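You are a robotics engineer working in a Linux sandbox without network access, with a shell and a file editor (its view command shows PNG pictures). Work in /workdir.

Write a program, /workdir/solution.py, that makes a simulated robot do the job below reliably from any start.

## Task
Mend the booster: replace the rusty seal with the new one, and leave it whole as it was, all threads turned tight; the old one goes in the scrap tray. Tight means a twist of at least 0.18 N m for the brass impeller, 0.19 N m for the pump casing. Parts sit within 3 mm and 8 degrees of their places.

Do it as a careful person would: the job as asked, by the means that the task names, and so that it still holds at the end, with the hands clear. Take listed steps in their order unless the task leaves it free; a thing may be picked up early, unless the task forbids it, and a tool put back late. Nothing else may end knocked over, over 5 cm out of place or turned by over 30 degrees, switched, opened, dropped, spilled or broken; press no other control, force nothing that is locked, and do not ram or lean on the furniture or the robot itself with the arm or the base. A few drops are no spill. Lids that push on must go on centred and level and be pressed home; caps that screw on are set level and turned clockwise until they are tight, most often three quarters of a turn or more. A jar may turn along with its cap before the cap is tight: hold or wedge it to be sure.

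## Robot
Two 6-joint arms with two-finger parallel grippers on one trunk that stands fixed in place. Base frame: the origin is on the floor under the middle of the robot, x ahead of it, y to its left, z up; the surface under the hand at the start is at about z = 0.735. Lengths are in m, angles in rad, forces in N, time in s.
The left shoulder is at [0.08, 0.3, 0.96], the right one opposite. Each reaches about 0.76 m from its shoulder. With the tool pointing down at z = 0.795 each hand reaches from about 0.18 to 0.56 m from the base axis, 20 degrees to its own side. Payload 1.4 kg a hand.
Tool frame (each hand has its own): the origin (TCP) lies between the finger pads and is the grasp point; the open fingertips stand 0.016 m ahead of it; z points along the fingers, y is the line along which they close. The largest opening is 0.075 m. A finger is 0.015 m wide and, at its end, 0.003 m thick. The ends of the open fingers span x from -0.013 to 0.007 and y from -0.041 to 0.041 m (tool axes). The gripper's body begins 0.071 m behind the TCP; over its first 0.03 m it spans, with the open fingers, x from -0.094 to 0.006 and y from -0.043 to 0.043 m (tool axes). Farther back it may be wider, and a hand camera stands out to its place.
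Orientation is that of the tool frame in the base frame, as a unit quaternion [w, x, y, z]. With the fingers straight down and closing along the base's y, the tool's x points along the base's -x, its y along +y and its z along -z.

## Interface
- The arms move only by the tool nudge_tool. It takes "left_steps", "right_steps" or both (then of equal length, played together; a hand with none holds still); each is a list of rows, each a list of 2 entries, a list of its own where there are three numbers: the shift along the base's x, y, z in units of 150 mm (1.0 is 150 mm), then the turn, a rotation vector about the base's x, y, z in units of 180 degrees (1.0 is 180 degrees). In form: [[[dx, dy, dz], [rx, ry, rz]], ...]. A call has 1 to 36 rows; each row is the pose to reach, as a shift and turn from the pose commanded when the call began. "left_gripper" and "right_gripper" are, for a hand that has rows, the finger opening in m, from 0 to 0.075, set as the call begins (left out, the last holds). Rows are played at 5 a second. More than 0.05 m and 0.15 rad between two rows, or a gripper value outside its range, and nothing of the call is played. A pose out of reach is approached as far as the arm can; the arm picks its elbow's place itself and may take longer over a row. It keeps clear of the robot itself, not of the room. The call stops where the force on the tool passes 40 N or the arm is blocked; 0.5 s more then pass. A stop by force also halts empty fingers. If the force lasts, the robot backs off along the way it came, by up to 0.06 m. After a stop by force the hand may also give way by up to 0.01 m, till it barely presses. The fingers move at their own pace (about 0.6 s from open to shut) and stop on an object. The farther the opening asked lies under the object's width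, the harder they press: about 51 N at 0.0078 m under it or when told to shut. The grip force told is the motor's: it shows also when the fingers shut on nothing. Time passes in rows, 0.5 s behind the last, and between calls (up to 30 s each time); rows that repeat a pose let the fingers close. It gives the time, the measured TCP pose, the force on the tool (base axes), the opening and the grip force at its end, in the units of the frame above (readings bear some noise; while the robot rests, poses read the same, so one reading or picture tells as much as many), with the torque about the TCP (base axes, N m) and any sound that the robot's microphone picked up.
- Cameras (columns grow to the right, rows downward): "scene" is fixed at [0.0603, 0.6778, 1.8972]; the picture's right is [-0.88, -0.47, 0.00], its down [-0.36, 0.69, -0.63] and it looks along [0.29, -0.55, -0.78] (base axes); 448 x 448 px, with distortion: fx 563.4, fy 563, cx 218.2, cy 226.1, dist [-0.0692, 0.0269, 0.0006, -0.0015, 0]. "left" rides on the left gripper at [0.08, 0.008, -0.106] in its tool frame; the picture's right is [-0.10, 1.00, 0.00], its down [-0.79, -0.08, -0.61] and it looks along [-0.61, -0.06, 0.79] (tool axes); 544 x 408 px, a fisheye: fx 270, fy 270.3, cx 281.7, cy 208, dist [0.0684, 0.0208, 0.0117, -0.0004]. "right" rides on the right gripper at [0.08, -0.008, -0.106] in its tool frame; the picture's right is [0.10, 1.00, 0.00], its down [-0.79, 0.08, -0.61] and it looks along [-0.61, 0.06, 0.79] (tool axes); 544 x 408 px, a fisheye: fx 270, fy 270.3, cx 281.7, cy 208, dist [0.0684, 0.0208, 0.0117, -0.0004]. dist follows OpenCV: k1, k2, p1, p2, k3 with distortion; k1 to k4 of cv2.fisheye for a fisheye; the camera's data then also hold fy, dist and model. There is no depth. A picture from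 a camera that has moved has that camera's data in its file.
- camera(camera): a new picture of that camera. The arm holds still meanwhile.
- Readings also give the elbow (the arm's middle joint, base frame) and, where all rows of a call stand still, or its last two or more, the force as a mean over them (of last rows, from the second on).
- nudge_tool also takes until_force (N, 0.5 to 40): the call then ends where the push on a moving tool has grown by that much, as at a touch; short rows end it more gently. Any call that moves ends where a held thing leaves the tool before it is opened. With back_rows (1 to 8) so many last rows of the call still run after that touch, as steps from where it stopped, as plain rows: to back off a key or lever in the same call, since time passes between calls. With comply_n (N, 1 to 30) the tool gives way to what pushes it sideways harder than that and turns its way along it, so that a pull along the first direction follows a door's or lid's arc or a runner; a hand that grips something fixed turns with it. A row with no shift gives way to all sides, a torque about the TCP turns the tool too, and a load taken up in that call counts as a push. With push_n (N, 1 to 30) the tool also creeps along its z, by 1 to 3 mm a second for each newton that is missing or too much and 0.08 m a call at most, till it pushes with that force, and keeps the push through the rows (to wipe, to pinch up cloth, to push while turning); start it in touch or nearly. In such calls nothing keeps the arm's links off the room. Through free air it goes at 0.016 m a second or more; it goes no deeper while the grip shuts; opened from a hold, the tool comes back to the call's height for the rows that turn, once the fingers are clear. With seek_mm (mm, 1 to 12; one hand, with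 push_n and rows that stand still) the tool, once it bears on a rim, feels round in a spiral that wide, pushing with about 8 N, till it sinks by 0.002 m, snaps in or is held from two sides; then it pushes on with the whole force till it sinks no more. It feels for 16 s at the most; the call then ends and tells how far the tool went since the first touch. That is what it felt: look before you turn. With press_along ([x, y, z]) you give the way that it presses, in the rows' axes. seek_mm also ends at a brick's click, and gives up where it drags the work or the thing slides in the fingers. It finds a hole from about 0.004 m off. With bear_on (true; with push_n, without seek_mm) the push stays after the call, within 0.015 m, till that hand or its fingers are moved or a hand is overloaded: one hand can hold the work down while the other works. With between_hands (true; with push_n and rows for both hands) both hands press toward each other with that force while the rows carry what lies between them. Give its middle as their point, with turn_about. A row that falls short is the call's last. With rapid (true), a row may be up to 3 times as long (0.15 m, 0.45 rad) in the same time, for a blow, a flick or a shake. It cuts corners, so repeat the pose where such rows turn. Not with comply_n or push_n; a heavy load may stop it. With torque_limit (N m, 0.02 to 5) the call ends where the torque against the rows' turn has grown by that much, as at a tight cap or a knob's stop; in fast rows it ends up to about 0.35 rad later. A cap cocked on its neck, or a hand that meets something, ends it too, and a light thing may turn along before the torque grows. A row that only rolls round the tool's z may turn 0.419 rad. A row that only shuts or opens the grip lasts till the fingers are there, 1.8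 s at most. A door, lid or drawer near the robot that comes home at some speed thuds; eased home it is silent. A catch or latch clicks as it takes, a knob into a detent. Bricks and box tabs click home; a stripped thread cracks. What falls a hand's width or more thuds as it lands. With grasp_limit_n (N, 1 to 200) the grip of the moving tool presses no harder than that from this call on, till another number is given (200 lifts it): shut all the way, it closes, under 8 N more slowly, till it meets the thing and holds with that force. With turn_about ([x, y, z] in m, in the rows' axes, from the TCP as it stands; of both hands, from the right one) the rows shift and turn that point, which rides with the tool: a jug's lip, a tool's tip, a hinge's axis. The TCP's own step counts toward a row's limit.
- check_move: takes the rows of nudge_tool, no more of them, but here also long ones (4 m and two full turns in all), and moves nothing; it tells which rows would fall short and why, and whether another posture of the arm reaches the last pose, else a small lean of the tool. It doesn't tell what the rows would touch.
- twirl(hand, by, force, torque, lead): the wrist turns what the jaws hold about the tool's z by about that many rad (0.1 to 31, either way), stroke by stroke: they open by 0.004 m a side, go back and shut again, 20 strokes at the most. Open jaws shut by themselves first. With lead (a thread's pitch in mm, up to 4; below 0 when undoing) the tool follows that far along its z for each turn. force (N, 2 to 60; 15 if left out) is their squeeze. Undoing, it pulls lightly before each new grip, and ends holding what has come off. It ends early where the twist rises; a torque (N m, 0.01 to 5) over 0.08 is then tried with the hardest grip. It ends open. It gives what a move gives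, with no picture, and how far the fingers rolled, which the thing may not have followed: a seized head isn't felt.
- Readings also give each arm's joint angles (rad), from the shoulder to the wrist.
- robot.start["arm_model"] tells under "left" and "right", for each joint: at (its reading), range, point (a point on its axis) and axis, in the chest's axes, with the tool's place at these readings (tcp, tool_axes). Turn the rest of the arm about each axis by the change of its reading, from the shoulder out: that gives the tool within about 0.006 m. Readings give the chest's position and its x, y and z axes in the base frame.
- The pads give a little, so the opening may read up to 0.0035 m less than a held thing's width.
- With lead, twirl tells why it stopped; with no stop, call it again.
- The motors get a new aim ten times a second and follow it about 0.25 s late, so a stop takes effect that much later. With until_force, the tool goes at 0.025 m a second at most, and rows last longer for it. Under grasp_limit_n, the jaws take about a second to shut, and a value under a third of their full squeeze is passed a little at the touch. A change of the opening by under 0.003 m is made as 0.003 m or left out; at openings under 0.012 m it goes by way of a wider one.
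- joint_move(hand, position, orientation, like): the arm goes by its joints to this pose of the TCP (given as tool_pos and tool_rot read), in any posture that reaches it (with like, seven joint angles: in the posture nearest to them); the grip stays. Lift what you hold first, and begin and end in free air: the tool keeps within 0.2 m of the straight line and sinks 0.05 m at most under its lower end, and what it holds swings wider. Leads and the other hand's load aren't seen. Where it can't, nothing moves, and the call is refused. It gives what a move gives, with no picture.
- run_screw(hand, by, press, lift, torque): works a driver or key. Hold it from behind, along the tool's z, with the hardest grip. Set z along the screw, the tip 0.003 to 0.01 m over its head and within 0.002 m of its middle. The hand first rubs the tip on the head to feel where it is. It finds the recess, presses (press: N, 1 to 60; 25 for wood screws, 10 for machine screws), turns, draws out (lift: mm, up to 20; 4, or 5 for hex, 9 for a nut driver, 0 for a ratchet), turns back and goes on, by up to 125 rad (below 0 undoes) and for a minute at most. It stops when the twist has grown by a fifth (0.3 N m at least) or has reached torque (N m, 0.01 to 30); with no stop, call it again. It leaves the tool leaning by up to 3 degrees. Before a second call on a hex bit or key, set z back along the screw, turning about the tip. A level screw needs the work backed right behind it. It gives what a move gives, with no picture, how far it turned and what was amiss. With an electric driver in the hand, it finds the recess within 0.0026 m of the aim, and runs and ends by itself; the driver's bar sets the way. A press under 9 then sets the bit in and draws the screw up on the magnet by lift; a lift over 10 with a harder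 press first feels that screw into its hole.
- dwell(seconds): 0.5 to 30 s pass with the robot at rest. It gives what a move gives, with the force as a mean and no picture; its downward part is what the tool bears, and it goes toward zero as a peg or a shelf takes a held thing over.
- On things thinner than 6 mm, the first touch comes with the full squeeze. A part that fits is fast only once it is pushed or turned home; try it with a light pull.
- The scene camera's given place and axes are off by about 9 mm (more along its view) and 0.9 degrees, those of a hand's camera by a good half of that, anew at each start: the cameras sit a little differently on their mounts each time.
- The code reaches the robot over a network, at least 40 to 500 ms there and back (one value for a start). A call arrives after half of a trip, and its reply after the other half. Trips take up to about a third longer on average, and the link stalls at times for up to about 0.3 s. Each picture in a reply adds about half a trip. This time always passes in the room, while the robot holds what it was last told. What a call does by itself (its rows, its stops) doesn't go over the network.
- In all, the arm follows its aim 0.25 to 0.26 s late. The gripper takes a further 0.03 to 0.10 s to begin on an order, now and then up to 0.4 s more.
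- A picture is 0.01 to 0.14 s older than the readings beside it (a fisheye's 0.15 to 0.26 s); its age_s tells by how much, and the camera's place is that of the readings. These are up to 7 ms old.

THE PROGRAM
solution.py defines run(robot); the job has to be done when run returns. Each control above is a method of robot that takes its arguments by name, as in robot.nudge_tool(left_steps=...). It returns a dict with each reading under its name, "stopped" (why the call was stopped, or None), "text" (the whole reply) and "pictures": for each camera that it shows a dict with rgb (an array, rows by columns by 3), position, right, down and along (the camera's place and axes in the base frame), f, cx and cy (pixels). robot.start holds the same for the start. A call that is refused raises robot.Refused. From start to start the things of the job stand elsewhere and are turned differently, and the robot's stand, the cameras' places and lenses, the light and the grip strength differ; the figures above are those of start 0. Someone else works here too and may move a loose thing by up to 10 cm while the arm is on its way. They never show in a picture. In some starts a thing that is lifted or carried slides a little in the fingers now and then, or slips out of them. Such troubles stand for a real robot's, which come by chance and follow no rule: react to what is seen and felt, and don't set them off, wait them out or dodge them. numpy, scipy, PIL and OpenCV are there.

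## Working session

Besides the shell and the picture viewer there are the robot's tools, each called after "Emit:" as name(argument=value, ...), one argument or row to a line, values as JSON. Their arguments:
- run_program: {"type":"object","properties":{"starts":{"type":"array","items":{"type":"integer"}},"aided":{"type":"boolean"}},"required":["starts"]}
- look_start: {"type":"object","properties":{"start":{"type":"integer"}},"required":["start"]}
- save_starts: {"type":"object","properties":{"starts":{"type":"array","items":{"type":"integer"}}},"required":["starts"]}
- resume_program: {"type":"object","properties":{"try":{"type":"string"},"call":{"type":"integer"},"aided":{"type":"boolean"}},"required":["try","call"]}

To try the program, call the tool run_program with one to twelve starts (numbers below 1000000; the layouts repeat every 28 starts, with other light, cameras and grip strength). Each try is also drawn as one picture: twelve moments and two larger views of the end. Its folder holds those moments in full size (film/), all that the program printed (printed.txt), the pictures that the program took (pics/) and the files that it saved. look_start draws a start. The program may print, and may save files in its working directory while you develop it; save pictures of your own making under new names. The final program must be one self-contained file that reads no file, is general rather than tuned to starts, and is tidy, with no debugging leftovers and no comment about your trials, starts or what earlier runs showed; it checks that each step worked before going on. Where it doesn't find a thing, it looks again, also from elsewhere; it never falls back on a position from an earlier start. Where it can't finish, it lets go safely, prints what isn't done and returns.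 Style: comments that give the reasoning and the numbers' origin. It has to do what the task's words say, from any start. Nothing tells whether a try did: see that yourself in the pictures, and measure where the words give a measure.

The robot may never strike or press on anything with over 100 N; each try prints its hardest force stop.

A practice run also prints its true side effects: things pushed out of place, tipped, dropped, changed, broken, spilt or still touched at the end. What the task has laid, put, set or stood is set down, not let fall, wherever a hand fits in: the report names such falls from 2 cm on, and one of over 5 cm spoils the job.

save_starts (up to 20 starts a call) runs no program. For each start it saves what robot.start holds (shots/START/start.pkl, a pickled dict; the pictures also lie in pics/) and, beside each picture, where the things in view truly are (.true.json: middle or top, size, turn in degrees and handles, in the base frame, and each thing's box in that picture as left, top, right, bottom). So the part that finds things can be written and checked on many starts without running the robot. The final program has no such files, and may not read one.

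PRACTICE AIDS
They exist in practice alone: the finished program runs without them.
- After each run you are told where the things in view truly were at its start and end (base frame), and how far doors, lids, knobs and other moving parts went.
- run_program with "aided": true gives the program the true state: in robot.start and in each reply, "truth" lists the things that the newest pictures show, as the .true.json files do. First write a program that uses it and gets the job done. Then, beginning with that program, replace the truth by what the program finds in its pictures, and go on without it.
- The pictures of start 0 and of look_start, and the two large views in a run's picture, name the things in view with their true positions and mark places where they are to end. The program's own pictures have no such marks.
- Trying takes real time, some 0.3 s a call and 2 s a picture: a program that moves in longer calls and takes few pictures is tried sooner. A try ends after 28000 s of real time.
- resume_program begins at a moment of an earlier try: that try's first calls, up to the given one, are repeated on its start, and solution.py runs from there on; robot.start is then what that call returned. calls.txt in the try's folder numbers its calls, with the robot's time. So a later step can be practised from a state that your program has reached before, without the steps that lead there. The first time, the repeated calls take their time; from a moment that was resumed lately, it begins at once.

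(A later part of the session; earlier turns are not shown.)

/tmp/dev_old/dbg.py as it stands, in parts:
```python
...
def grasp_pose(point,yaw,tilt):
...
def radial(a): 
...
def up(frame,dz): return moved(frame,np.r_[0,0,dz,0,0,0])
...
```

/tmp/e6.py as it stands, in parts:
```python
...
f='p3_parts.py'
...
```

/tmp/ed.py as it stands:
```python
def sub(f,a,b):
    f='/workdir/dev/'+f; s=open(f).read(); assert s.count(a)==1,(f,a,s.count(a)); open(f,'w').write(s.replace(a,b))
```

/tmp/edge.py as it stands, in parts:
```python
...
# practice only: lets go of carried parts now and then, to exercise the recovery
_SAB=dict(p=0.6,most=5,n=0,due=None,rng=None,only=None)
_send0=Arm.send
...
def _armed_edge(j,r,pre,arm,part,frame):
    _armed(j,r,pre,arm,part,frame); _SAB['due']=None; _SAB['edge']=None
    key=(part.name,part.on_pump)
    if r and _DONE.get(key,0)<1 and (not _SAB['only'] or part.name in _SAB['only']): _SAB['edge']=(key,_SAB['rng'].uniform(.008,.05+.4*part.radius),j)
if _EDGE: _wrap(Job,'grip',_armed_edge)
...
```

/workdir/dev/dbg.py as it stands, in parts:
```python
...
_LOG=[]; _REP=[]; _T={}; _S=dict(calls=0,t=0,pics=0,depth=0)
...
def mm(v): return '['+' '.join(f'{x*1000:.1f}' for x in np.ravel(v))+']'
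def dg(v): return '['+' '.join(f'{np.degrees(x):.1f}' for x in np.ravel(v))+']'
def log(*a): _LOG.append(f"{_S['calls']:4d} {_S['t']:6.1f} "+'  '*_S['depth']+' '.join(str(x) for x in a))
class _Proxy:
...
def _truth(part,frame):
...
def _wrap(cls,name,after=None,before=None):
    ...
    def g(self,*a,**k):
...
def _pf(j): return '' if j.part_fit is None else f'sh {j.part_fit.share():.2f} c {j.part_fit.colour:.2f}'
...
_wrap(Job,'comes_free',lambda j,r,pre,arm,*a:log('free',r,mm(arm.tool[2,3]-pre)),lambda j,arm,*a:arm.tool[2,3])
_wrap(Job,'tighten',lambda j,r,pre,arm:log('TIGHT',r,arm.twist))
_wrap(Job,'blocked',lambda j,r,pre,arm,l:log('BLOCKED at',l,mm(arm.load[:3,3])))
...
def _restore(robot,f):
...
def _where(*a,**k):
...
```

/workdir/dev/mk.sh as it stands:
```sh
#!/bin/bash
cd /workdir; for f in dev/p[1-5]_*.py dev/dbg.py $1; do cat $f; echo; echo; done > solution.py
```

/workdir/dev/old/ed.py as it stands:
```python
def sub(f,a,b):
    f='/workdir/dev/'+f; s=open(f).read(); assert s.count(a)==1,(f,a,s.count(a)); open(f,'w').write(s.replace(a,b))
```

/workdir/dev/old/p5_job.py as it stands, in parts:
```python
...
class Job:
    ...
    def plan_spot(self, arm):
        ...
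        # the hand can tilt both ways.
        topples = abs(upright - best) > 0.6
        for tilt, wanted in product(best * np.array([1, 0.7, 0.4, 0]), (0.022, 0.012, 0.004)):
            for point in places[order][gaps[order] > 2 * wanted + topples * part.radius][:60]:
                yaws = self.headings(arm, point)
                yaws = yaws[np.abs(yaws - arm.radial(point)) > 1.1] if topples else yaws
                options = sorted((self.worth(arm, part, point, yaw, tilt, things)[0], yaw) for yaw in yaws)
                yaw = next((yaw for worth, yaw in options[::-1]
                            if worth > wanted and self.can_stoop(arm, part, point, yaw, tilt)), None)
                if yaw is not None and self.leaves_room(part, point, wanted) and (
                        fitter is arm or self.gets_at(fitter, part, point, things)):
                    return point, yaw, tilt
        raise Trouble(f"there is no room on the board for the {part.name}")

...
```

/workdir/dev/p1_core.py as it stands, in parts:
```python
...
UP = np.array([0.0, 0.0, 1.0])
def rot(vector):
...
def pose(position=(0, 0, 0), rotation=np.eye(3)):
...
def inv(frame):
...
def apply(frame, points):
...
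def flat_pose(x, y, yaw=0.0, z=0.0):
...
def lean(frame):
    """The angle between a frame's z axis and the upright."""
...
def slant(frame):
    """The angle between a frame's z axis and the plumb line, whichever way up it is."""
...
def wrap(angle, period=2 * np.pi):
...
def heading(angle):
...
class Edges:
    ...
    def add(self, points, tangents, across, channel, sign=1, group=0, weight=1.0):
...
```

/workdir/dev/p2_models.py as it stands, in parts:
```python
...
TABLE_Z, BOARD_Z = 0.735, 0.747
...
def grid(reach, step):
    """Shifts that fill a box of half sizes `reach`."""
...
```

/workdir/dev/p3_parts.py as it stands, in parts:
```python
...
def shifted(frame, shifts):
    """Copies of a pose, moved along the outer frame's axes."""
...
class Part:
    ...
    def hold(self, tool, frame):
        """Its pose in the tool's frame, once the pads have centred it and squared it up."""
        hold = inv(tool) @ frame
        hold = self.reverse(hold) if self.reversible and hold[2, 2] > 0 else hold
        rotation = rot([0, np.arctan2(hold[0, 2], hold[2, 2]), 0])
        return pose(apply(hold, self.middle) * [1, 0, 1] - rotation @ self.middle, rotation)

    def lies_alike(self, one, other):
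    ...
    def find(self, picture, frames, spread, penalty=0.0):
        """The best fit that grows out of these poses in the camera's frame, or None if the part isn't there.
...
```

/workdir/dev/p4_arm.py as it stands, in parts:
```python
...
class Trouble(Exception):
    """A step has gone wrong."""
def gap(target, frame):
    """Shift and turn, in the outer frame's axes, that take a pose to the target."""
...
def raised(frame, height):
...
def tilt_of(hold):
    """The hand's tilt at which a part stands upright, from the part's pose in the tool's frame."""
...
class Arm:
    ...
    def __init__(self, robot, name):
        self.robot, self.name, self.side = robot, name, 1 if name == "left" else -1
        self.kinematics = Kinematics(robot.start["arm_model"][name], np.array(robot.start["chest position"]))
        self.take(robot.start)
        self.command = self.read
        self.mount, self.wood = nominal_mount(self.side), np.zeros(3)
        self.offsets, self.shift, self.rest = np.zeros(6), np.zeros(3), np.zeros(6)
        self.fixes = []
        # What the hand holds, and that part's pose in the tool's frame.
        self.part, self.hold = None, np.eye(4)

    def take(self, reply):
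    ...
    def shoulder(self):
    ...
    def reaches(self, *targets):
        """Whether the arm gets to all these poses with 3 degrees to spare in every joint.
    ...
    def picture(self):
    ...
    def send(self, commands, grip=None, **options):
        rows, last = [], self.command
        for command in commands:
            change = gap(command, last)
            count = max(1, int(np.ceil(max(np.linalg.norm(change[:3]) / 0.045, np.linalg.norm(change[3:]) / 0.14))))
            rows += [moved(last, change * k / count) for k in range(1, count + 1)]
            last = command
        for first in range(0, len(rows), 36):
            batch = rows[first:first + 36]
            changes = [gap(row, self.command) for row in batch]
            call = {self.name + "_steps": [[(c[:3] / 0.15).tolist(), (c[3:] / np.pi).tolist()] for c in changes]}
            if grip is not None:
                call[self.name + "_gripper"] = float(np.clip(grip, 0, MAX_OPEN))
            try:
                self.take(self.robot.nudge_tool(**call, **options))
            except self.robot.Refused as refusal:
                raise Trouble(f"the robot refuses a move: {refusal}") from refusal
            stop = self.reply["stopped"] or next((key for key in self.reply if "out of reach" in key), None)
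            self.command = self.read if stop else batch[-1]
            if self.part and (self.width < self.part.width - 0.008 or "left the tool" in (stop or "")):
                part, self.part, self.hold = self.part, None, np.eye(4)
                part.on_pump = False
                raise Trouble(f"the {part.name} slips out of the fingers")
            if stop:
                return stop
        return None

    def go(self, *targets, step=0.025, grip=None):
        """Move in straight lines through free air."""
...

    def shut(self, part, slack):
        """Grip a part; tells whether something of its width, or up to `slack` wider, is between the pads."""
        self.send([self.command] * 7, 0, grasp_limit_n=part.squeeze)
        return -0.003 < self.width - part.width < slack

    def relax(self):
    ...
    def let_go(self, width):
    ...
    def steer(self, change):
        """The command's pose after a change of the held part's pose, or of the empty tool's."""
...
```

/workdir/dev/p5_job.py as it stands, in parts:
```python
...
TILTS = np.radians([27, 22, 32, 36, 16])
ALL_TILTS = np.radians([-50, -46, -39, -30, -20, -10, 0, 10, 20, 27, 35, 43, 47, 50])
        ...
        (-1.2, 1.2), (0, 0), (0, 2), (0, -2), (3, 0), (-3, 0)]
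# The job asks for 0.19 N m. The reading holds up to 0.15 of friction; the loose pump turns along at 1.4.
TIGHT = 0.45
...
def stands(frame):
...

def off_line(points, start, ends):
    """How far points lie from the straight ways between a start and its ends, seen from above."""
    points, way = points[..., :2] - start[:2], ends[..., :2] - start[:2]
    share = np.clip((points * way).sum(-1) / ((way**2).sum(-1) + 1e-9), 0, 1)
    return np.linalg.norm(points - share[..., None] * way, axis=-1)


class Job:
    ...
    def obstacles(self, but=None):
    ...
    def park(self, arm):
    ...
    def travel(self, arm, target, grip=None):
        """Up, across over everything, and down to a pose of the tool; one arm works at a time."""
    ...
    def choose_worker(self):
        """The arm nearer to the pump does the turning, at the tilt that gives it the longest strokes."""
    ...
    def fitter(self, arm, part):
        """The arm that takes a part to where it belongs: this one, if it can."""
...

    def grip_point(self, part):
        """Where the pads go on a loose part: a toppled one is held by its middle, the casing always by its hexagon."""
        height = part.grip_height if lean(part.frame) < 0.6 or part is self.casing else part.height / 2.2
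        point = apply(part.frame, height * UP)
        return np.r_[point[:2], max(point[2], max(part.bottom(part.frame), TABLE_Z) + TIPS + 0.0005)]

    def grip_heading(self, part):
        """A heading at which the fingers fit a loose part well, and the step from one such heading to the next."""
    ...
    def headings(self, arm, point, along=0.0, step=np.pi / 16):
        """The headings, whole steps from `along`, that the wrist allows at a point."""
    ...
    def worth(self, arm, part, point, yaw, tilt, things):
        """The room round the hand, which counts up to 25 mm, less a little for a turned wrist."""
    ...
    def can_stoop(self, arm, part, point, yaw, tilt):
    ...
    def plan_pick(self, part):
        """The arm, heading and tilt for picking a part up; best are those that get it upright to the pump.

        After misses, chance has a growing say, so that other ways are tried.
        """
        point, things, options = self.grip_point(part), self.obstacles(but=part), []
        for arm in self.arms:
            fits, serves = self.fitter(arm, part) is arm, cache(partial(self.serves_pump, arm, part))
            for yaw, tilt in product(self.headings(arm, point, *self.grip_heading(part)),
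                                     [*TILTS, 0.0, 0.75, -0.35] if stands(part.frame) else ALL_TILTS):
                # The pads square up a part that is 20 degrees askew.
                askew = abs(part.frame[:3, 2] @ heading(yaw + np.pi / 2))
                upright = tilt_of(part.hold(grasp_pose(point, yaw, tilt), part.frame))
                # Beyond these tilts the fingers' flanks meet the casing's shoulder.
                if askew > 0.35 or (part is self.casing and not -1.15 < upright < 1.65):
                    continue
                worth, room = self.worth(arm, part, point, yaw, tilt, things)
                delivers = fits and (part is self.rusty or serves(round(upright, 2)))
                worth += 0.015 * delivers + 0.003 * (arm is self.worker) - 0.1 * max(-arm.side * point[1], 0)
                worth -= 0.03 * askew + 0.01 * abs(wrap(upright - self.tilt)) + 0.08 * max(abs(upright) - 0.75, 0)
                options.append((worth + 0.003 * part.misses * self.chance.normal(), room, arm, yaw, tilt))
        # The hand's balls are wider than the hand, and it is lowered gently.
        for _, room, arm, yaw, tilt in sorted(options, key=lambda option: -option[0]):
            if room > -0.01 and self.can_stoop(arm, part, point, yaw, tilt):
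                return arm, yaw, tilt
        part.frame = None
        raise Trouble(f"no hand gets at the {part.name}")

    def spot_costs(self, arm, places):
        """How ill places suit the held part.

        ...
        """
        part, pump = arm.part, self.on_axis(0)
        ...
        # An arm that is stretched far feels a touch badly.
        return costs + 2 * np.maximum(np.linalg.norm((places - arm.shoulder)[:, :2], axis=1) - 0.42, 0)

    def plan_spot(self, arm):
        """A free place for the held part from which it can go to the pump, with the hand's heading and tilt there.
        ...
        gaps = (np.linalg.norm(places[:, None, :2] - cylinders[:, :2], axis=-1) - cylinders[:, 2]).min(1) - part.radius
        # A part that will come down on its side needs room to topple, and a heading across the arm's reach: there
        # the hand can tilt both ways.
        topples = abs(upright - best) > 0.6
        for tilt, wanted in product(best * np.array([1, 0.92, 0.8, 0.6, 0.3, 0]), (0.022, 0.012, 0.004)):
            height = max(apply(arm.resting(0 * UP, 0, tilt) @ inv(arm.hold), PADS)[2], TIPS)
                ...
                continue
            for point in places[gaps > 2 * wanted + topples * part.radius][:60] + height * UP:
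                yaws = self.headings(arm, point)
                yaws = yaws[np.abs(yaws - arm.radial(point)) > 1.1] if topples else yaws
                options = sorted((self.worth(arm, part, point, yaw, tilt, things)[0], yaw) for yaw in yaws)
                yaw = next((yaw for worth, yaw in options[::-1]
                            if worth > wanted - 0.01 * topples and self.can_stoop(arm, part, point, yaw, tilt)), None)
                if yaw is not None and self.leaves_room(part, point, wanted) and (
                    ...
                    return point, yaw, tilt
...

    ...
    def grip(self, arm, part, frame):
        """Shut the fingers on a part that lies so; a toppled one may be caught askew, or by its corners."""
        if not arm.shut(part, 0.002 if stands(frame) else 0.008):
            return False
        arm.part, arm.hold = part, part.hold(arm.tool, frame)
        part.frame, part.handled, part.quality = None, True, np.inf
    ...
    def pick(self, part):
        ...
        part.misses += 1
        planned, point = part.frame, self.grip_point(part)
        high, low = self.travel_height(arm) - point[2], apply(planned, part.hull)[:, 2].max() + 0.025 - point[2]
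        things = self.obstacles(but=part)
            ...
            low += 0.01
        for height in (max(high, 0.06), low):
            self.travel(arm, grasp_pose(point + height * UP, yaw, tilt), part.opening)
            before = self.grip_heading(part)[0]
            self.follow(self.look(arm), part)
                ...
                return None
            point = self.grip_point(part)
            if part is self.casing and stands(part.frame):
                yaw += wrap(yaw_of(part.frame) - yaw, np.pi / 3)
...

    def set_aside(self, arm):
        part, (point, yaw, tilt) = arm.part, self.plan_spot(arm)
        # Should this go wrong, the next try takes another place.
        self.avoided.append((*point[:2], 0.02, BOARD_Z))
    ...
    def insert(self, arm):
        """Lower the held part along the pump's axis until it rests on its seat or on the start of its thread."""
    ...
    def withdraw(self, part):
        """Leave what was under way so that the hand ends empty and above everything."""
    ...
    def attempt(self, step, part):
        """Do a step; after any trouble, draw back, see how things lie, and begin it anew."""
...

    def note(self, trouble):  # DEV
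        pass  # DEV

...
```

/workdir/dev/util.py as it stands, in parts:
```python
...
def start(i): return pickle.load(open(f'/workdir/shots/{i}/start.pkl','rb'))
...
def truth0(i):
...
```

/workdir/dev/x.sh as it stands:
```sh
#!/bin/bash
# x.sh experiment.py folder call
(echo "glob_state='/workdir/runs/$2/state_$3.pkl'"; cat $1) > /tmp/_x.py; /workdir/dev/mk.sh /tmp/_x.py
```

```bash
cd /workdir; cp dev/p5_job.py dev/old/p5_before_handover.py; python3 - <<'EOF'
import sys; sys.path.insert(0,'/tmp')
from ed import sub
sub('p5_job.py','''    def set_aside(self, arm):
        part, (point, yaw, tilt) = arm.part, self.plan_spot(arm)
''','''    def plan_meeting(self, giver, taker):
        """A pose of the held part in the air between the arms, its top toward the taker, and the taker's grasp on it.

        The two hands' fingers close crosswise, so that they pass each other.
        """
        for swing, roll, cross in product((0.3, 0, 0.6), np.arange(12) * np.pi / 6, (-1, 1)):
            turn = rot(UP * taker.side * (np.pi / 2 + swing)) @ rot([0, np.pi / 2, 0]) @ rot(UP * roll)
            frame = pose(np.array([0.36, 0, 1.02]) + giver.shift, turn)
            grasp = grasp_pose(giver.part.grip_height * UP, cross * np.pi / 2, 0)
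            if all(arm.reaches(tool, tool @ pose(-0.08 * UP))
                   for arm, tool in ((giver, frame @ inv(giver.hold)), (taker, frame @ grasp))):
                return frame, grasp
        raise Trouble(f"the hands can't pass the {giver.part.name} to each other")

    def hand_over(self, giver):
        """Turn an overturned part the right way up by passing it to the other hand, which steers by its camera."""
        part, taker = giver.part, self.left if giver is self.right else self.right
        frame, grasp = self.plan_meeting(giver, taker)
        self.travel(giver, frame @ inv(giver.hold))
        try:
            for distance, doubt in ((0.08, 0.03), (0.04, 0.009)):
                taker.go(taker.steer(gap(frame @ raised(grasp, distance), taker.tool)), grip=part.opening)
                camera = taker.tool @ taker.mount
                fit = part.find(taker.picture(), inv(camera) @ shifted(frame, grid([doubt] * 3, doubt / 12)),
                                [0.004] * 3 + [0.06, 0.06, 0.001])
                self.part_fit = fit  # DEV
                if not fit:
                    raise Trouble(f"the {taker.name} hand doesn't see the {part.name} in the other one")
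                frame = camera @ fit.frame
                self.met(taker, part, frame)  # DEV
            taker.go(taker.steer(gap(frame @ grasp, taker.tool)), step=0.008)
            if not self.grip(taker, part, frame):
                raise Trouble(f"the {taker.name} hand misses the {part.name}")
            giver, taker = taker, giver
        finally:
            taker.let_go(part.opening)
            taker.go(taker.aim @ pose(-0.08 * UP), step=0.01)
            self.park(taker)
            self.active = giver
        return giver

    def set_aside(self, arm):
        # A hand can tilt by 50 degrees, and from another 45 a part falls onto its foot.
        if abs(tilt_of(arm.hold)) > 1.7:
            arm = self.hand_over(arm)
        part, (point, yaw, tilt) = arm.part, self.plan_spot(arm)
''')
sub('p5_job.py','''    def note(self, trouble):  # DEV
''','''    def met(self, arm, part, frame):  # DEV
        pass  # DEV

    def note(self, trouble):  # DEV
''')
sub('p5_job.py','''        # A part that will come down on its side needs room to topple, and a heading across the arm's reach: there
        # the hand can tilt both ways.
        topples = abs(upright - best) > 0.6
''','')
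sub('p5_job.py','places[gaps > 2 * wanted + topples * part.radius][:60]','places[gaps > 2 * wanted][:60]')
sub('p5_job.py','''                yaws = self.headings(arm, point)
                yaws = yaws[np.abs(yaws - arm.radial(point)) > 1.1] if topples else yaws
                options = sorted((self.worth(arm, part, point, yaw, tilt, things)[0], yaw) for yaw in yaws)
''','''                options = sorted((self.worth(arm, part, point, yaw, tilt, things)[0], yaw)
                                 for yaw in self.headings(arm, point))
''')
sub('p5_job.py','if worth > wanted - 0.01 * topples and','if worth > wanted and')
sub('dbg.py','''_wrap(Job,'tighten\'''','''_wrap(Job,'met',lambda j,r,pre,arm,part,f:log('met',mm(f[:3,3]),dg(f[:3,2]),_pf(j),_truth(part,f),'tool',mm(arm.tool[:3,3]),dg(arm.angles)))
_wrap(Job,'plan_meeting',lambda j,r,pre,g,t:log('MEETING',dg(tilt_of(g.hold)),r[0][:3,:3].round(2).tolist()))
_wrap(Job,'tighten\'''')
EOF
grep -n "MEETING" dev/dbg.py | cut -c1-60
cat > /tmp/e1.py <<'EOF'
def _exp(robot):
    j=_restore(robot,glob_state); arm=j.active; part=arm.part
    try: j.withdraw(part)
    except Trouble as t: log('TROUBLE',t)
    _where()
EOF
dev/x.sh /tmp/e1.py 034_start11 362
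```

```text
59:_wrap(Job,'plan_meeting',lambda j,r,pre,g,t:log('MEETING'
```

Emit:
resume_program(
  try="034_start11",
  call=362,
  aided=true,
)

```text
start 11: the program ran to its end; ended at 843 s after 27 calls; force stops 0; side effects: none; picture: runs/036_start11/film.png
truly, at the start (base frame, m): new seal middle [0.293, 0.047, 0.757], turned -14.0 degrees; brass impeller middle [0.432, -0.05, 0.866], turned -90.0 degrees; pump casing middle [0.432, -0.05, 0.876], turned -90.0 degrees; scrap tray top [0.502, -0.305, 0.751], turned -90.0 degrees; scrap tray middle [0.502, -0.305, 0.759], turned -90.0 degrees; booster pump body middle [0.439, -0.05, 0.808], turned -90.0 degrees; seal repair kit board middle [0.432, -0.05, 0.757], turned -90.0 degrees
truly, at the end (base frame, m): new seal middle [0.293, 0.047, 0.757], turned -14.0 degrees; white diffuser middle [0.532, -0.192, 0.771], turned -139.0 degrees; brass impeller middle [0.409, 0.09, 0.754], turned 104.0 degrees; pump casing middle [0.353, -0.314, 0.783], turned -53.0 degrees; rusty seal middle [0.432, -0.05, 0.849], turned -90.0 degrees; scrap tray top [0.502, -0.305, 0.751], turned -90.0 degrees; booster pump body middle [0.439, -0.05, 0.808], turned -90.0 degrees; seal repair kit board middle [0.432, -0.05, 0.757], turned -90.0 degrees; scrap tray middle [0.502, -0.305, 0.759], turned -90.0 degrees; seal repair leaflet middle [0.827, -0.062, 0.868], turned -89.0 degrees
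  27  842.5 TRUTH casing [-79.0 -264.0 783.0] t0 y-53.0 | diffuser [100.0 -142.0 771.0] t0 y-139.0 | impeller [-23.0 140.0 754.0] t0 y104.0 | rusty seal [0.0 0.0 849.0] t0 y-90.0 | new seal [-139.0 97.0 757.0] t0 y-14.0

calls 27 pics 5 t 842.5 cpu 8
```

```bash
cd /workdir; cut -c1-230 runs/036_start11/log.txt; ls runs/036_start11/pics; python3 - <<'EOF'
import sys,glob; sys.path.insert(0,'/workdir/dev')
import cv2,numpy as np
fs=sorted(glob.glob('/workdir/runs/036_start11/pics/*.png'))
ims=[cv2.imread(f) for f in fs if 'left' in f][-4:]
print(fs[-6:])
cv2.imwrite('/tmp/a.png',np.vstack([np.hstack(ims[:2]),np.hstack(ims[2:4])]))
EOF
```

```text
   0  787.9 == withdraw impeller
   3  793.1   look r [-20.1 -96.5 896.9] y79 sh 0.78/283 sur [0.0 1.7 -0.8] [0.0 0.4 -0.1] pump [1.7 0.4] [0.3] | LOAD [-23.1 -111.4 902.8] [-2.1 -0.7] sh 0.50 c 0.40 hold [7.3 0.2 -6.3] err [0.6 -16.5 5.8] ttilt 178 tyaw 55.0
   3  793.1   MEETING [-145.1] [[-0.96, -0.0, -0.3], [-0.3, -0.0, 0.96], [-0.0, 1.0, 0.0]]
   7  804.2   met [-58.6 50.2 1015.6] [-17.1 54.7 0.4] sh 0.85 c 0.93 err [0.3 -1.1 2.7] ttilt 91 tyaw 18.0 tool [-93.5 136.0 1018.9] [13.8 -7.4 151.5 -50.4 31.6 -1.9]
   9  805.8   met [-58.5 50.1 1016.5] [-18.3 54.3 -1.4] sh 0.85 c 0.86 err [0.3 -1.2 3.4] ttilt 91 tyaw 18.0 tool [-78.9 101.1 1011.0] [19.8 -0.5 146.1 -50.1 36.7 -2.2]
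  11  810.4   grip True w 0.0505 pads-place [-2.8 8.2 0.6]
  14  818.5   spot [-20.0 140.0 760.5] [-11.2 -0.2]
  14  818.5   == put_down left   
  16  829.9     look l [-17.4 137.3 898.6] y-12 sh 0.80/318 sur [1.8 -1.1 -0.8] [0.2 0.2 -0.1] pump [1.7 0.4] [0.3] | LOAD [-16.8 137.5 888.7] [-0.4 0.3] sh 0.41 c 1.00 hold [-2.5 0.3 16.9] err [4.1 0.5 -1.3] ttilt 1 tyaw 102.0
  18  832.1     look l [-21.8 141.9 789.7] y-11 sh 0.71/140 sur [-1.9 1.2 0.4] [0.0 -0.3 0.3] pump [1.7 0.4] [0.3] | LOAD [-21.5 142.2 780.0] [-0.3 0.1] sh 0.52 c 1.00 hold [-2.2 0.4 16.8] err [2.4 1.2 -1.0] ttilt 1 tyaw 102.0
  24  838.4     lower True to 748.7 lag [-0.2] [-2.4 1.1 25.1] [-1.4 0.8 19.6] [0.6 -0.6 13.4] [2.3 -1.9 10.8] [-1.0 0.2 3.5] [-0.8 0.5 0.1]
  27  842.5 TRUTH casing [-79.0 -264.0 783.0] t0 y-53.0 | diffuser [100.0 -142.0 771.0] t0 y-139.0 | impeller [-23.0 140.0 754.0] t0 y104.0 | rusty seal [0.0 0.0 849.0] t0 y-90.0 | new seal [-139.0 97.0 757.0] t0 y-14.0
  27  842.5 TRUTH casing [-79.0 -264.0 783.0] t0 y-53.0 | diffuser [100.0 -142.0 771.0] t0 y-139.0 | impeller [-23.0 140.0 754.0] t0 y104.0 | rusty seal [0.0 0.0 849.0] t0 y-90.0 | new seal [-139.0 97.0 757.0] t0 y-14.0
  27  842.5 END
417_right.json
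417_right.png
421_left.json
421_left.png
423_left.json
423_left.png
431_left.json
431_left.png
433_left.json
433_left.png
['/workdir/runs/036_start11/pics/417_right.png', '/workdir/runs/036_start11/pics/421_left.png', '/workdir/runs/036_start11/pics/423_left.png', '/workdir/runs/036_start11/pics/431_left.png', '/workdir/runs/036_start11/pics/433_left.png']
```

View /tmp/a.png

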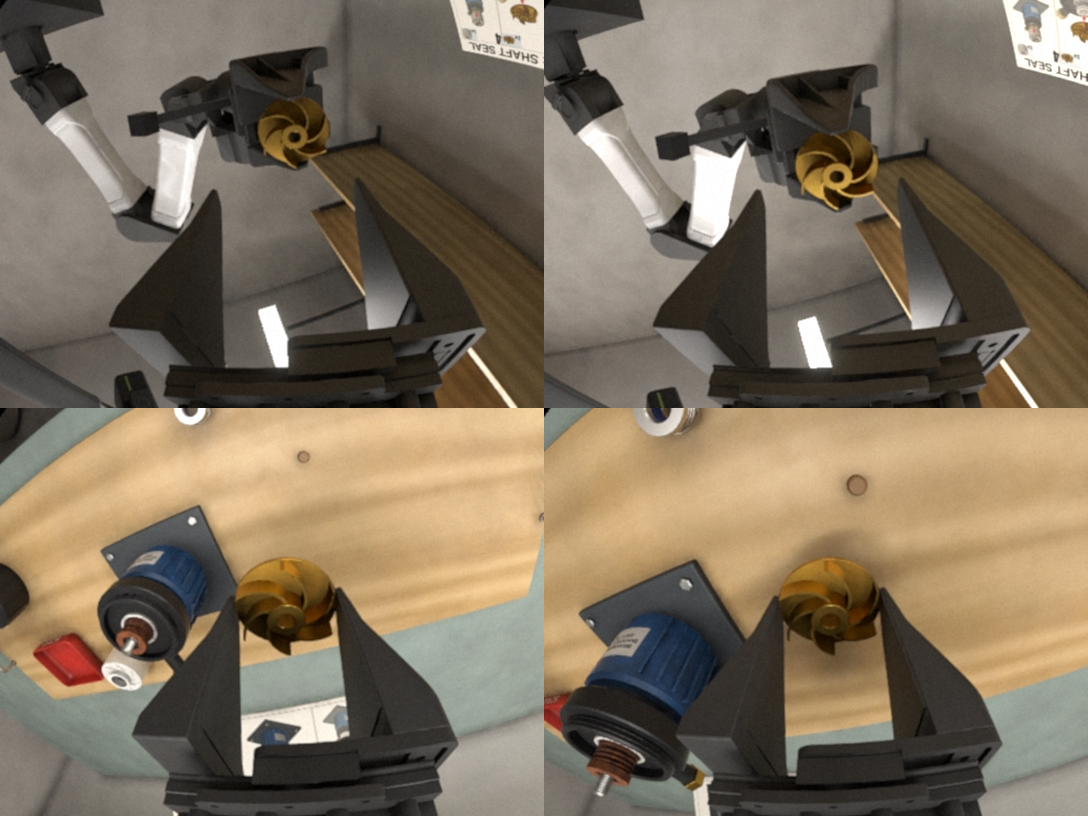

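```bash
cd /workdir; python3 - <<'EOF'
import sys; sys.path.insert(0,'/tmp')
from ed import sub
sub('p5_job.py','''def off_line(''','''def overturned(frame):
    return lean(frame) > 2.3


def off_line(''')
sub('p5_job.py','''    def grip_point(self, part):
        """Where the pads go on a loose part: a toppled one is held by its middle, the casing always by its hexagon."""
''','''    def by_wall(self, part, frame):
        """The casing is wider than the hand opens, so while it stands on its hexagon one finger goes inside it."""
        return part is self.casing and lean(frame) > 3.0

    def grip_point(self, part, yaw=0.0):
        """Where the pads go on a loose part: a toppled one is held by its middle, the casing by its hexagon."""
        if self.by_wall(part, part.frame):
            return apply(part.frame, 0.01 * UP) + (part.radius - WALL / 2) * heading(yaw + np.pi / 2)
''')
sub('p5_job.py','''        point, things, options = self.grip_point(part), self.obstacles(but=part), []
        for arm in self.arms:
            fits, serves = self.fitter(arm, part) is arm, cache(partial(self.serves_pump, arm, part))
            for yaw, tilt in product(self.headings(arm, point, *self.grip_heading(part)),
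                                     [*TILTS, 0.0, 0.75, -0.35] if stands(part.frame) else ALL_TILTS):
                # The pads square up a part that is 20 degrees askew.
                askew = abs(part.frame[:3, 2] @ heading(yaw + np.pi / 2))
                upright = tilt_of(part.hold(grasp_pose(point, yaw, tilt), part.frame))
                # Beyond these tilts the fingers' flanks meet the casing's shoulder.
                if askew > 0.35 or (part is self.casing and not -1.15 < upright < 1.65):
                    continue
''','''        things, options = self.obstacles(but=part), []
        for arm in self.arms:
            fits, serves = self.fitter(arm, part) is arm, cache(partial(self.serves_pump, arm, part))
            for yaw, tilt in product(self.headings(arm, self.grip_point(part), *self.grip_heading(part)),
                                     [*TILTS, 0.0, 0.75, -0.35] if slant(part.frame) < 0.01 else ALL_TILTS):
                point = self.grip_point(part, yaw)
                # The pads square up a part that is 20 degrees askew.
                askew = abs(part.frame[:3, 2] @ heading(yaw + np.pi / 2))
                upright = tilt_of(part.hold(grasp_pose(point, yaw, tilt), part.frame))
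                # An overturned part will go to the other hand, so it is gripped just as an upright one would be.
                if self.by_wall(part, part.frame) or (part is not self.casing and lean(part.frame) > 2.3):
                    upright = wrap(upright, np.pi)
                # Beyond these tilts the fingers' flanks meet the casing's shoulder.
                if askew > 0.35 or (part is self.casing and not -1.15 < upright < 1.65):
                    continue
''')
sub('p5_job.py','''def overturned(frame):
    return lean(frame) > 2.3


''','')
sub('p5_job.py','self.can_stoop(arm, part, point, yaw, tilt):\n                return arm, yaw, tilt','self.can_stoop(arm, part, self.grip_point(part, yaw), yaw, tilt):\n                return arm, yaw, tilt')
sub('p5_job.py','''        if not arm.shut(part, 0.002 if stands(frame) else 0.008):
            return False
''','''        width = WALL if self.by_wall(part, frame) else part.width
        if not arm.shut(part.squeeze, width, 0.002 if stands(frame) else 0.008):
            return False
''')
sub('p5_job.py','planned, point = part.frame, self.grip_point(part)\n','planned, point = part.frame, self.grip_point(part, yaw)\n')
sub('p5_job.py','''        for height in (max(high, 0.06), low):
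            self.travel(arm, grasp_pose(point + height * UP, yaw, tilt), part.opening)
''','''        # From high up, the camera of a hand that is tilted far would miss the part.
        for height, view in ((max(high, 0.06), np.clip(tilt, -0.2, 0.56)), (low, tilt)):
            self.travel(arm, grasp_pose(point + height * UP, yaw, view), part.opening)
''')
sub('p5_job.py','''            point = self.grip_point(part)
            if part is self.casing and stands''','''            point = self.grip_point(part, yaw)
            if part is self.casing and stands''')
sub('p5_job.py','''# The job asks for''','''# The thickness of the casing's wall, as the fingers read it.
WALL = 0.004
# The job asks for''')
sub('p4_arm.py','''    def shut(self, part, slack):
        """Grip a part; tells whether something of its width, or up to `slack` wider, is between the pads."""
        self.send([self.command] * 7, 0, grasp_limit_n=part.squeeze)
        return -0.003 < self.width - part.width < slack
''','''    def shut(self, squeeze, width, slack):
        """Grip; tells whether something of this width, or up to `slack` wider, is between the pads."""
        self.send([self.command] * 7, 0, grasp_limit_n=squeeze)
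        self.span = width
        return -0.003 < self.width - width < slack
''')
sub('p4_arm.py','self.width < self.part.width - 0.008','self.width < self.span - 0.008')
sub('p4_arm.py','''        # What the hand holds, and that part's pose in the tool's frame.
        self.part, self.hold = None, np.eye(4)
''','''        # What the hand holds, that part's pose in the tool's frame, and its width between the pads.
        self.part, self.hold, self.span = None, np.eye(4), 0.0
''')
sub('p3_parts.py','''        """Its pose in the tool's frame, once the pads have centred it and squared it up."""
''','''        """Its pose in the tool's frame, once the pads have squared it up and, unless they hold its wall, centred it."""
''')
sub('p3_parts.py','''        return pose(apply(hold, self.middle) * [1, 0, 1] - rotation @ self.middle, rotation)
''','''        middle = apply(hold, self.middle)
        return pose(middle * [1, abs(middle[1]) > 0.03, 1] - rotation @ self.middle, rotation)
''')
sub('p5_job.py','''                return frame, grasp
        raise Trouble(f"the hands can't pass the {giver.part.name} to each other")
''','''                return frame, grasp
        return None, None
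''')
sub('p5_job.py','''        frame, grasp = self.plan_meeting(giver, taker)
''','''        frame, grasp = self.plan_meeting(giver, taker)
        if frame is None:
            return giver
''')
sub('dbg.py','r[0][:3,:3].round(2).tolist()','r[0] is not None and r[0][:3,:3].round(2).tolist()')
EOF
cat > /tmp/e2.py <<'EOF'
def _exp(robot):
    j=_restore(robot,glob_state); part=getattr(j,PART)
    for a in j.arms: a.span=0
    try: j.withdraw(part); j.attempt(j.take_off,part)
    except Trouble as t: log('TROUBLE',t)
    _where()
EOF
(echo "PART='casing'"; cat /tmp/e2.py) > /tmp/e3.py; dev/x.sh /tmp/e3.py 034_start49 92
```

```text
(no output)
```

Emit:
resume_program(
  try="034_start49",
  call=92,
  aided=true,
)

```text
start 49: the program ran to its end; ended at 500 s after 54 calls; force stops 0; side effects: bp casing is still touched; picture: runs/037_start49/film.png
truly, at the start (base frame, m): new seal middle [0.232, 0.133, 0.757], turned 78.0 degrees; pump casing middle [0.382, -0.05, 0.876], turned -90.0 degrees; scrap tray top [0.452, -0.305, 0.751], turned -90.0 degrees; scrap tray middle [0.452, -0.305, 0.759], turned -90.0 degrees; booster pump body middle [0.389, -0.05, 0.808], turned -90.0 degrees; seal repair kit board middle [0.382, -0.05, 0.757], turned -90.0 degrees
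truly, at the end (base frame, m): new seal middle [0.232, 0.133, 0.757], turned 78.0 degrees; white diffuser middle [0.382, -0.049, 0.863], turned -90.0 degrees; pump casing middle [0.307, 0.04, 0.975], turned 22.0 degrees; scrap tray top [0.452, -0.305, 0.751], turned -90.0 degrees; booster pump body middle [0.389, -0.05, 0.808], turned -90.0 degrees; scrap tray middle [0.452, -0.305, 0.759], turned -90.0 degrees; seal repair kit board middle [0.382, -0.05, 0.757], turned -90.0 degrees
  54  499.5 TRUTH casing [-75.0 90.0 975.0] t75 y22.0 | diffuser [0.0 1.0 863.0] t0 y-90.0 | impeller [0.0 0.0 866.0] t0 y-90.0 | new seal [-150.0 183.0 757.0] t0 y78.0
8 FOUND casing [-68.0 -170.4 783.0] lean [180.0] [0.0] err [-1.0 -0.4 -0.0] ttilt 180 tyaw 16.0 1.29 views 2
33 TROUBLE there is no room on the board for the casing
36 TROUBLE there is no room on the board for the casing
39 TROUBLE there is no room on the board for the casing
42 TROUBLE there is no room on the board for the casing
45 TROUBLE there is no room on the board for the casing
48 TROUBLE there is no room on the board for the casing
51 TROUBLE there is no room on the board for the casing
54 TROUBLE there is no room on the board for the casing
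54 TROUBLE there is no room on the board for the casing
calls 54 pics 14 t 499.5 cpu 1206
```

```bash
cd /workdir; d=$(ls -d runs/*_start49 | tail -1); cut -c1-230 $d/log.txt | grep -v "sight" | head -60
```

```text
   0  210.4 == withdraw casing
   4  213.8   look r [-73.2 -196.9 1003.3] y11 sh 0.90/378 sur [0.1 -0.6 0.3] [-0.0 -0.0 -0.2] pump [0.0 0.0] [-0.0]
   4  213.8   == take_off casing
   4  213.8     == find_part casing
   6  215.0         look r [-70.5 -198.9 996.4] y11 sh 0.89/374 sur [0.0 0.5 -0.3] [0.0 -0.0 0.2] pump [0.0 0.0] [-0.0]
   8  222.2         look r [-140.2 -102.3 993.4] y37 sh 0.85/365 sur [-0.6 -2.6 -0.4] [-0.3 0.3 -0.2] pump [0.0 0.0] [-0.0]
   8  222.2       FOUND casing [-68.0 -170.4 783.0] lean [180.0] [0.0] err [-1.0 -0.4 -0.0] ttilt 180 tyaw 16.0 1.29 views 2
   8  222.2     == pick casing
   8  222.2       plan_pick right [22.5 27.0]
  10  228.8       look r [-84.8 -133.0 923.4] y23 sh 0.84/356 sur [-1.1 0.3 0.3] [0.2 0.0 0.4] pump [0.0 0.0] [-0.0]
  10  228.8       loose casing [-68.3 -171.2 783.0] lean [180.0] [0.0] err [-1.3 -1.2 -0.0] ttilt 180 tyaw 16.0 sh 0.87 c 0.96
  12  230.6       look r [-83.0 -134.5 846.8] y23 sh 0.85/281 sur [0.3 -0.8 0.4] [-0.1 0.0 -0.1] pump [0.0 0.0] [-0.0]
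  12  230.6       loose casing [-68.5 -171.6 783.0] lean [180.0] [0.0] err [-1.5 -1.6 -0.0] ttilt 180 tyaw 16.0 sh 0.76 c 1.00
  14  236.9       settle 2 [-0.4 0.3 0.2] [-0.0 -0.4 0.3]
  20  242.9       lower True to 814.3 lag [2.1] [1.6 0.5 30.6] [-0.2 -0.1 23.6] [-0.3 0.2 16.0] [-0.0 0.1 9.3] [0.3 -0.2 2.0] [0.3 -0.3 0.6]
  21  245.3       grip True w 0.0045 pads-place [-15.2 36.4 -10.0]
  22  247.5       free True [13.5]
  22  247.5     MEETING [-153.0] [[-0.96, -0.0, -0.3], [-0.3, -0.0, 0.96], [-0.0, 1.0, 0.0]]
  26  259.6     met [-33.1 44.3 1024.0] [-17.5 54.5 -2.7] sh 0.61 c 0.66 err [0.9 0.5 2.3] ttilt 92 tyaw 17.0 tool [-79.5 197.5 1022.8] [-0.9 -28.2 162.2 -46.6 15.6 -1.5]
  28  261.6     met [-33.4 44.8 1026.0] [-17.8 54.4 -3.1] sh 0.66 c 0.53 err [0.4 0.9 5.1] ttilt 92 tyaw 17.0 tool [-68.9 153.5 1017.3] [11.2 -18.0 163.3 -63.8 27.9 3.2]
  30  266.2     grip True w 0.0415 pads-place [-22.1 64.2 -5.9]
  33  274.4 TROUBLE there is no room on the board for the casing
  33  274.4 TRUTH casing [-47.0 78.0 1013.0] t92 y17.0 | diffuser [0.0 1.0 863.0] t0 y-90.0 | impeller [0.0 0.0 866.0] t0 y-90.0 | new seal [-150.0 183.0 757.0] t0 y78.0
  33  274.4 == withdraw casing
  36  306.4   look l [-58.0 109.3 1013.2] y-72 sh 0.00/0 sur [0.0 0.0 0.0] [0.0 0.0 0.0] pump [0.0 0.0] [-0.0] | LOAD [-36.7 45.4 1016.4] [-18.1 54.4] sh 0.69 c 0.71 hold [-4.9 -0.0 74.4] err [-0.1 1.6 6.2] ttilt 90 tyaw 18.0
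  36  306.4 TROUBLE there is no room on the board for the casing
  36  306.4 TRUTH casing [-48.0 78.0 1010.0] t90 y18.0 | diffuser [0.0 1.0 863.0] t0 y-90.0 | impeller [0.0 0.0 866.0] t0 y-90.0 | new seal [-150.0 183.0 757.0] t0 y78.0
  36  306.4 == withdraw casing
  39  338.6   look l [-60.8 110.8 1008.3] y-72 sh 0.00/0 sur [0.0 0.0 0.0] [0.0 0.0 0.0] pump [0.0 0.0] [-0.0] | LOAD [-39.5 47.0 1008.5] [-18.1 54.3] sh 0.69 c 0.67 hold [-4.3 0.2 74.2] err [1.2 2.2 5.9] ttilt 87 tyaw 18.0
  39  338.6 TROUBLE there is no room on the board for the casing
  39  338.6 TRUTH casing [-52.0 79.0 1004.0] t87 y18.0 | diffuser [0.0 1.0 863.0] t0 y-90.0 | impeller [0.0 0.0 866.0] t0 y-90.0 | new seal [-150.0 183.0 757.0] t0 y78.0
  39  338.6 == withdraw casing
  42  370.7   look l [-64.7 111.7 1003.3] y-71 sh 0.00/0 sur [0.0 0.0 0.0] [0.0 0.0 0.0] pump [0.0 0.0] [-0.0] | LOAD [-42.8 47.8 999.7] [-18.3 54.0] sh 0.70 c 0.70 hold [-3.0 0.9 74.6] err [0.6 0.7 6.1] ttilt 84 tyaw 19.0
  42  370.7 TROUBLE there is no room on the board for the casing
  42  370.7 TRUTH casing [-55.0 81.0 997.0] t84 y19.0 | diffuser [0.0 1.0 863.0] t0 y-90.0 | impeller [0.0 0.0 866.0] t0 y-90.0 | new seal [-150.0 183.0 757.0] t0 y78.0
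  42  370.7 == withdraw casing
  45  403.1   look l [-69.0 113.6 997.1] y-71 sh 0.00/0 sur [0.0 0.0 0.0] [0.0 0.0 0.0] pump [0.0 0.0] [-0.0] | LOAD [-47.4 49.7 990.6] [-18.0 53.8] sh 0.69 c 0.58 hold [-3.0 0.8 74.7] err [0.3 1.5 5.5] ttilt 82 tyaw 19.0
  45  403.1 TROUBLE there is no room on the board for the casing
  45  403.1 TRUTH casing [-59.0 82.0 990.0] t82 y19.0 | diffuser [0.0 1.0 863.0] t0 y-90.0 | impeller [0.0 0.0 866.0] t0 y-90.0 | new seal [-150.0 183.0 757.0] t0 y78.0
  45  403.1 == withdraw casing
  48  435.2   look l [-73.5 115.2 992.5] y-70 sh 0.00/0 sur [0.0 0.0 0.0] [0.0 0.0 0.0] pump [0.0 0.0] [-0.0] | LOAD [-52.3 51.4 983.5] [-17.5 53.6] sh 0.69 c 0.64 hold [-3.0 0.7 74.8] err [0.7 0.1 5.8] ttilt 80 tyaw 20.0
  48  435.2 TROUBLE there is no room on the board for the casing
  48  435.2 TRUTH casing [-64.0 85.0 984.0] t80 y20.0 | diffuser [0.0 1.0 863.0] t0 y-90.0 | impeller [0.0 0.0 866.0] t0 y-90.0 | new seal [-150.0 183.0 757.0] t0 y78.0
  48  435.2 == withdraw casing
  51  467.4   look l [-78.2 117.3 989.5] y-69 sh 0.38/29 sur [0.0 0.0 0.0] [0.0 0.0 0.0] pump [0.0 0.0] [-0.0] | LOAD [-57.2 53.9 978.0] [-17.2 53.3] sh 0.69 c 0.67 hold [-3.1 0.7 74.8] err [1.0 0.4 5.6] ttilt 78 tyaw 21.0
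  51  467.4 TROUBLE there is no room on the board for the casing
  51  467.4 TRUTH casing [-69.0 87.0 980.0] t78 y21.0 | diffuser [0.0 1.0 863.0] t0 y-90.0 | impeller [0.0 0.0 866.0] t0 y-90.0 | new seal [-150.0 183.0 757.0] t0 y78.0
  51  467.4 == withdraw casing
  54  499.5   look l [-84.9 119.5 983.2] y-69 sh 0.84/54 sur [-0.7 -0.4 -2.3] [0.1 0.7 -0.4] pump [0.0 0.0] [-0.0] | LOAD [-65.2 56.4 969.0] [-16.1 53.1] sh 0.70 c 0.69 hold [-3.0 0.7 74.6] err [-0.3 -0.2 2.9] ttilt 75 tyaw 22.0
  54  499.5 TROUBLE there is no room on the board for the casing
  54  499.5 TRUTH casing [-75.0 90.0 975.0] t75 y22.0 | diffuser [0.0 1.0 863.0] t0 y-90.0 | impeller [0.0 0.0 866.0] t0 y-90.0 | new seal [-150.0 183.0 757.0] t0 y78.0
  54  499.5 TROUBLE there is no room on the board for the casing
  54  499.5 TRUTH casing [-75.0 90.0 975.0] t75 y22.0 | diffuser [0.0 1.0 863.0] t0 y-90.0 | impeller [0.0 0.0 866.0] t0 y-90.0 | new seal [-150.0 183.0 757.0] t0 y78.0
  54  499.5 TRUTH casing [-75.0 90.0 975.0] t75 y22.0 | diffuser [0.0 1.0 863.0] t0 y-90.0 | impeller [0.0 0.0 866.0] t0 y-90.0 | new seal [-150.0 183.0 757.0] t0 y78.0
  54  499.5 END
```

```bash
cd /workdir; python3 - <<'EOF'
import sys; sys.path.insert(0,'/tmp')
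from ed import sub
sub('p5_job.py','''        return costs + 2 * np.maximum(np.linalg.norm((places - arm.shoulder)[:, :2], axis=1) - 0.42, 0)
''','''        stretch = [np.linalg.norm((places - user.shoulder)[:, :2], axis=1) for user in (arm, self.fitter(arm, part))]
        return costs + 2 * np.maximum(np.max(stretch, 0) - 0.42, 0)
''')
EOF
cat > /tmp/ps.py <<'EOF'
import sys,pickle,time,glob
for f in sorted(glob.glob('/workdir/dev/p[1-5]_*.py'))+['/workdir/dev/dbg.py']: exec(open(f).read())
class R: pass
def restore(f):
    r=R(); r.start=None; _REP.append(0); return _restore(r,f)
for f in sys.argv[1:]:
    j=restore(f); a=j.active; t=time.process_time()
    print(a.name,a.part.name,dg(tilt_of(a.hold)),a.shift,j.worker.name,dg(j.tilt))
    try: j.plan_spot(a); print(_LOG[-1])
    except Trouble as e: print(e)
    print(time.process_time()-t)
EOF
python3 /tmp/ps.py runs/037_start49/state_33.pkl
```

```text
left casing [-0.3] [-0.3759  0.0525  0.0006] right [27.0]
   0    0.0 spot [0.0 140.0 815.1] [-33.7 -0.3]
8.038316228000001
```

```bash
cd /workdir; cat /tmp/plan.py
```

```text
exec(open('/workdir/dev/env.py').read())
class R:
    def __init__(s,st): s.start=st
for i in range(28):
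    T=truth0(i); b=np.r_[T['seal repair kit board']['centre'][:2],0]; j=Job(R(start(i))); t0=time.time()
    for a in j.arms: a.shift=-b
    j.tray=np.r_[(np.array(T['scrap tray']['centre'])-b)[:2],BOARD_Z] if 'scrap tray' in T else np.array([.07,-.255,BOARD_Z])
    j.new.frame=flat_pose(*(np.array(T['new seal']['centre'])-b)[:2],0,BOARD_Z)
    out=f'{i} {b[:2]}'
    try:
        j.choose_worker(); w=j.worker; out+=f' {w.name[0]} t{np.degrees(j.tilt):.0f} w{np.degrees(np.ptp(j.window)):.0f}'
        for p in j.parts[:3]:
            p.on_pump=False; w.part=p; w.hold=inv(grasp_pose(p.grip_height*UP,0,j.tilt)); pt,yaw,tilt=j.plan_spot(w); w.part=None; p.frame=flat_pose(*pt[:2],yaw,BOARD_Z)
            out+=f' | {np.round(pt[:2],2)} {np.degrees(yaw-w.radial(pt)):.0f} {np.degrees(tilt-j.tilt):.0f}'
        out+=' | rusty '+str(any(j.serves_pump(j.right,j.rusty,t) for t in TILTS)); j.rusty.on_pump=False
        for p in (j.new,j.impeller,j.diffuser,j.casing):
            a,yaw,tilt=j.plan_pick(p); pt=j.grip_point(p); room=j.worth(a,p,pt,yaw,tilt,j.obstacles(p))[1]
            out+=f' | {a.name[0]} {np.degrees(yaw-a.radial(pt)):.0f} t{np.degrees(tilt):.0f} r{room*1000:.0f} {"" if j.serves_pump(a,p,tilt) else "NOSERVE"}'; p.frame=None; p.on_pump=True
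    except Trouble as e: out+=' TROUBLE '+str(e)
    print(out,f'{time.time()-t0:.0f}s')
```

```bash
cd /workdir; cat > /tmp/plan2.py <<'EOF'
exec(open('/workdir/dev/env.py').read())
class R:
    def __init__(s,st): s.start=st
seen=set()
for i in range(28):
    T=truth0(i); b=np.r_[T['seal repair kit board']['centre'][:2],0]; j=Job(R(start(i))); t0=time.time()
    key=tuple(b.round(2))
    if key in seen: continue
    seen.add(key)
    if len(seen)%2!=int(sys.argv[1]): continue
    for a in j.arms: a.shift=-b
    j.tray=np.array([.07,-.255,BOARD_Z])
    j.new.frame=flat_pose(*(np.array(T['new seal']['centre'])-b)[:2],0,BOARD_Z)
    out=f'{i} {b[:2]}'
    j.choose_worker(); w=j.worker; o=j.left if w is j.right else j.right; out+=f' {w.name[0]}'
    for p in j.parts[:3]:
        p.on_pump=False
        o.part=p; o.hold=inv(grasp_pose(p.grip_height*UP,0,0))
        try: pt,yaw,tilt=j.plan_spot(o); out+=f' | {p.name[:3]} {j.fitter(o,p).name[0]} {np.round(pt[:2],2)} {np.degrees(tilt):.0f}'
        except Trouble: out+=f' | {p.name[:3]} NONE'
        o.part=None
        w.part=p; w.hold=inv(grasp_pose(p.grip_height*UP,0,j.tilt)); pt,yaw,tilt=j.plan_spot(w); w.part=None; p.frame=flat_pose(*pt[:2],yaw,BOARD_Z)
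    print(out,f'{time.time()-t0:.0f}s',flush=True)
EOF
(timeout 560 python3 /tmp/plan2.py 0 > /tmp/o0 & timeout 560 python3 /tmp/plan2.py 1 > /tmp/o1; wait); cat /tmp/o0 /tmp/o1
```

```text
1 [ 0.432 -0.05 ] r | cas NONE | dif l [0.   0.22] -0 | imp r [0.02 0.14] -0 145s
3 [0.432 0.05 ] l | cas l [-0.1  -0.14] -0 | dif r [-0.06 -0.22] -0 | imp l [-0.1  -0.14] -0 0s
6 [ 0.382 -0.05 ] r | cas r [0.   0.14] -0 | dif l [0.   0.22] -0 | imp r [0.   0.14] -0 6s
9 [0.482 0.05 ] l | cas l [-0.1  -0.16] -0 | dif r [-0.06 -0.22] -0 | imp l [-0.1  -0.14] -0 0s
23 [0.382 0.1  ] l | cas l [-0.1  -0.16] -0 | dif r [-0.06 -0.22] -0 | imp l [-0.1  -0.14] -0 0s
0 [0.432 0.   ] r | cas r [-0.1  0.1] -0 | dif l [0.04 0.24] -0 | imp r [-0.1   0.12] -0 16s
2 [0.382 0.05 ] l | cas l [-0.1  -0.14] -0 | dif r [-0.06 -0.22] -0 | imp l [-0.1  -0.14] -0 0s
5 [ 0.432 -0.1  ] r | cas r [-0.1  0.1] -0 | dif l [0.   0.22] -0 | imp r [0.02 0.18] -0 12s
8 [ 0.332 -0.1  ] r | cas r [-0.02  0.26] -0 | dif l [0.   0.22] -0 | imp r [0.02 0.16] -0 0s
12 [0.482 0.1  ] l | cas l [-0.1  -0.22] -0 | dif r [-0.06 -0.22] -0 | imp l [-0.1  -0.14] -0 0s
24 [ 0.482 -0.1  ] r | cas r [-0.1   0.12] -0 | dif l [-0.02  0.3 ] -0 | imp r [-0.1   0.12] -0 13s
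```

```bash
cd /workdir; python3 - <<'EOF'
import sys; sys.path.insert(0,'/tmp')
from ed import sub
sub('p5_job.py','''            self.park(taker)
            self.active = giver
''','''            self.park(taker)
            self.park(giver)
            self.active = giver
''')
EOF
sed -e "s/if r and _DONE.get(key,0)<1 and/if r and key[1] and _DONE.get(key,0)<1 and/" -e "s/only=None/only=('casing','diffuser','impeller')/" /tmp/edge.py > /tmp/edge2.py; dev/mk.sh /tmp/edge2.py
```

```text
(no output)
```

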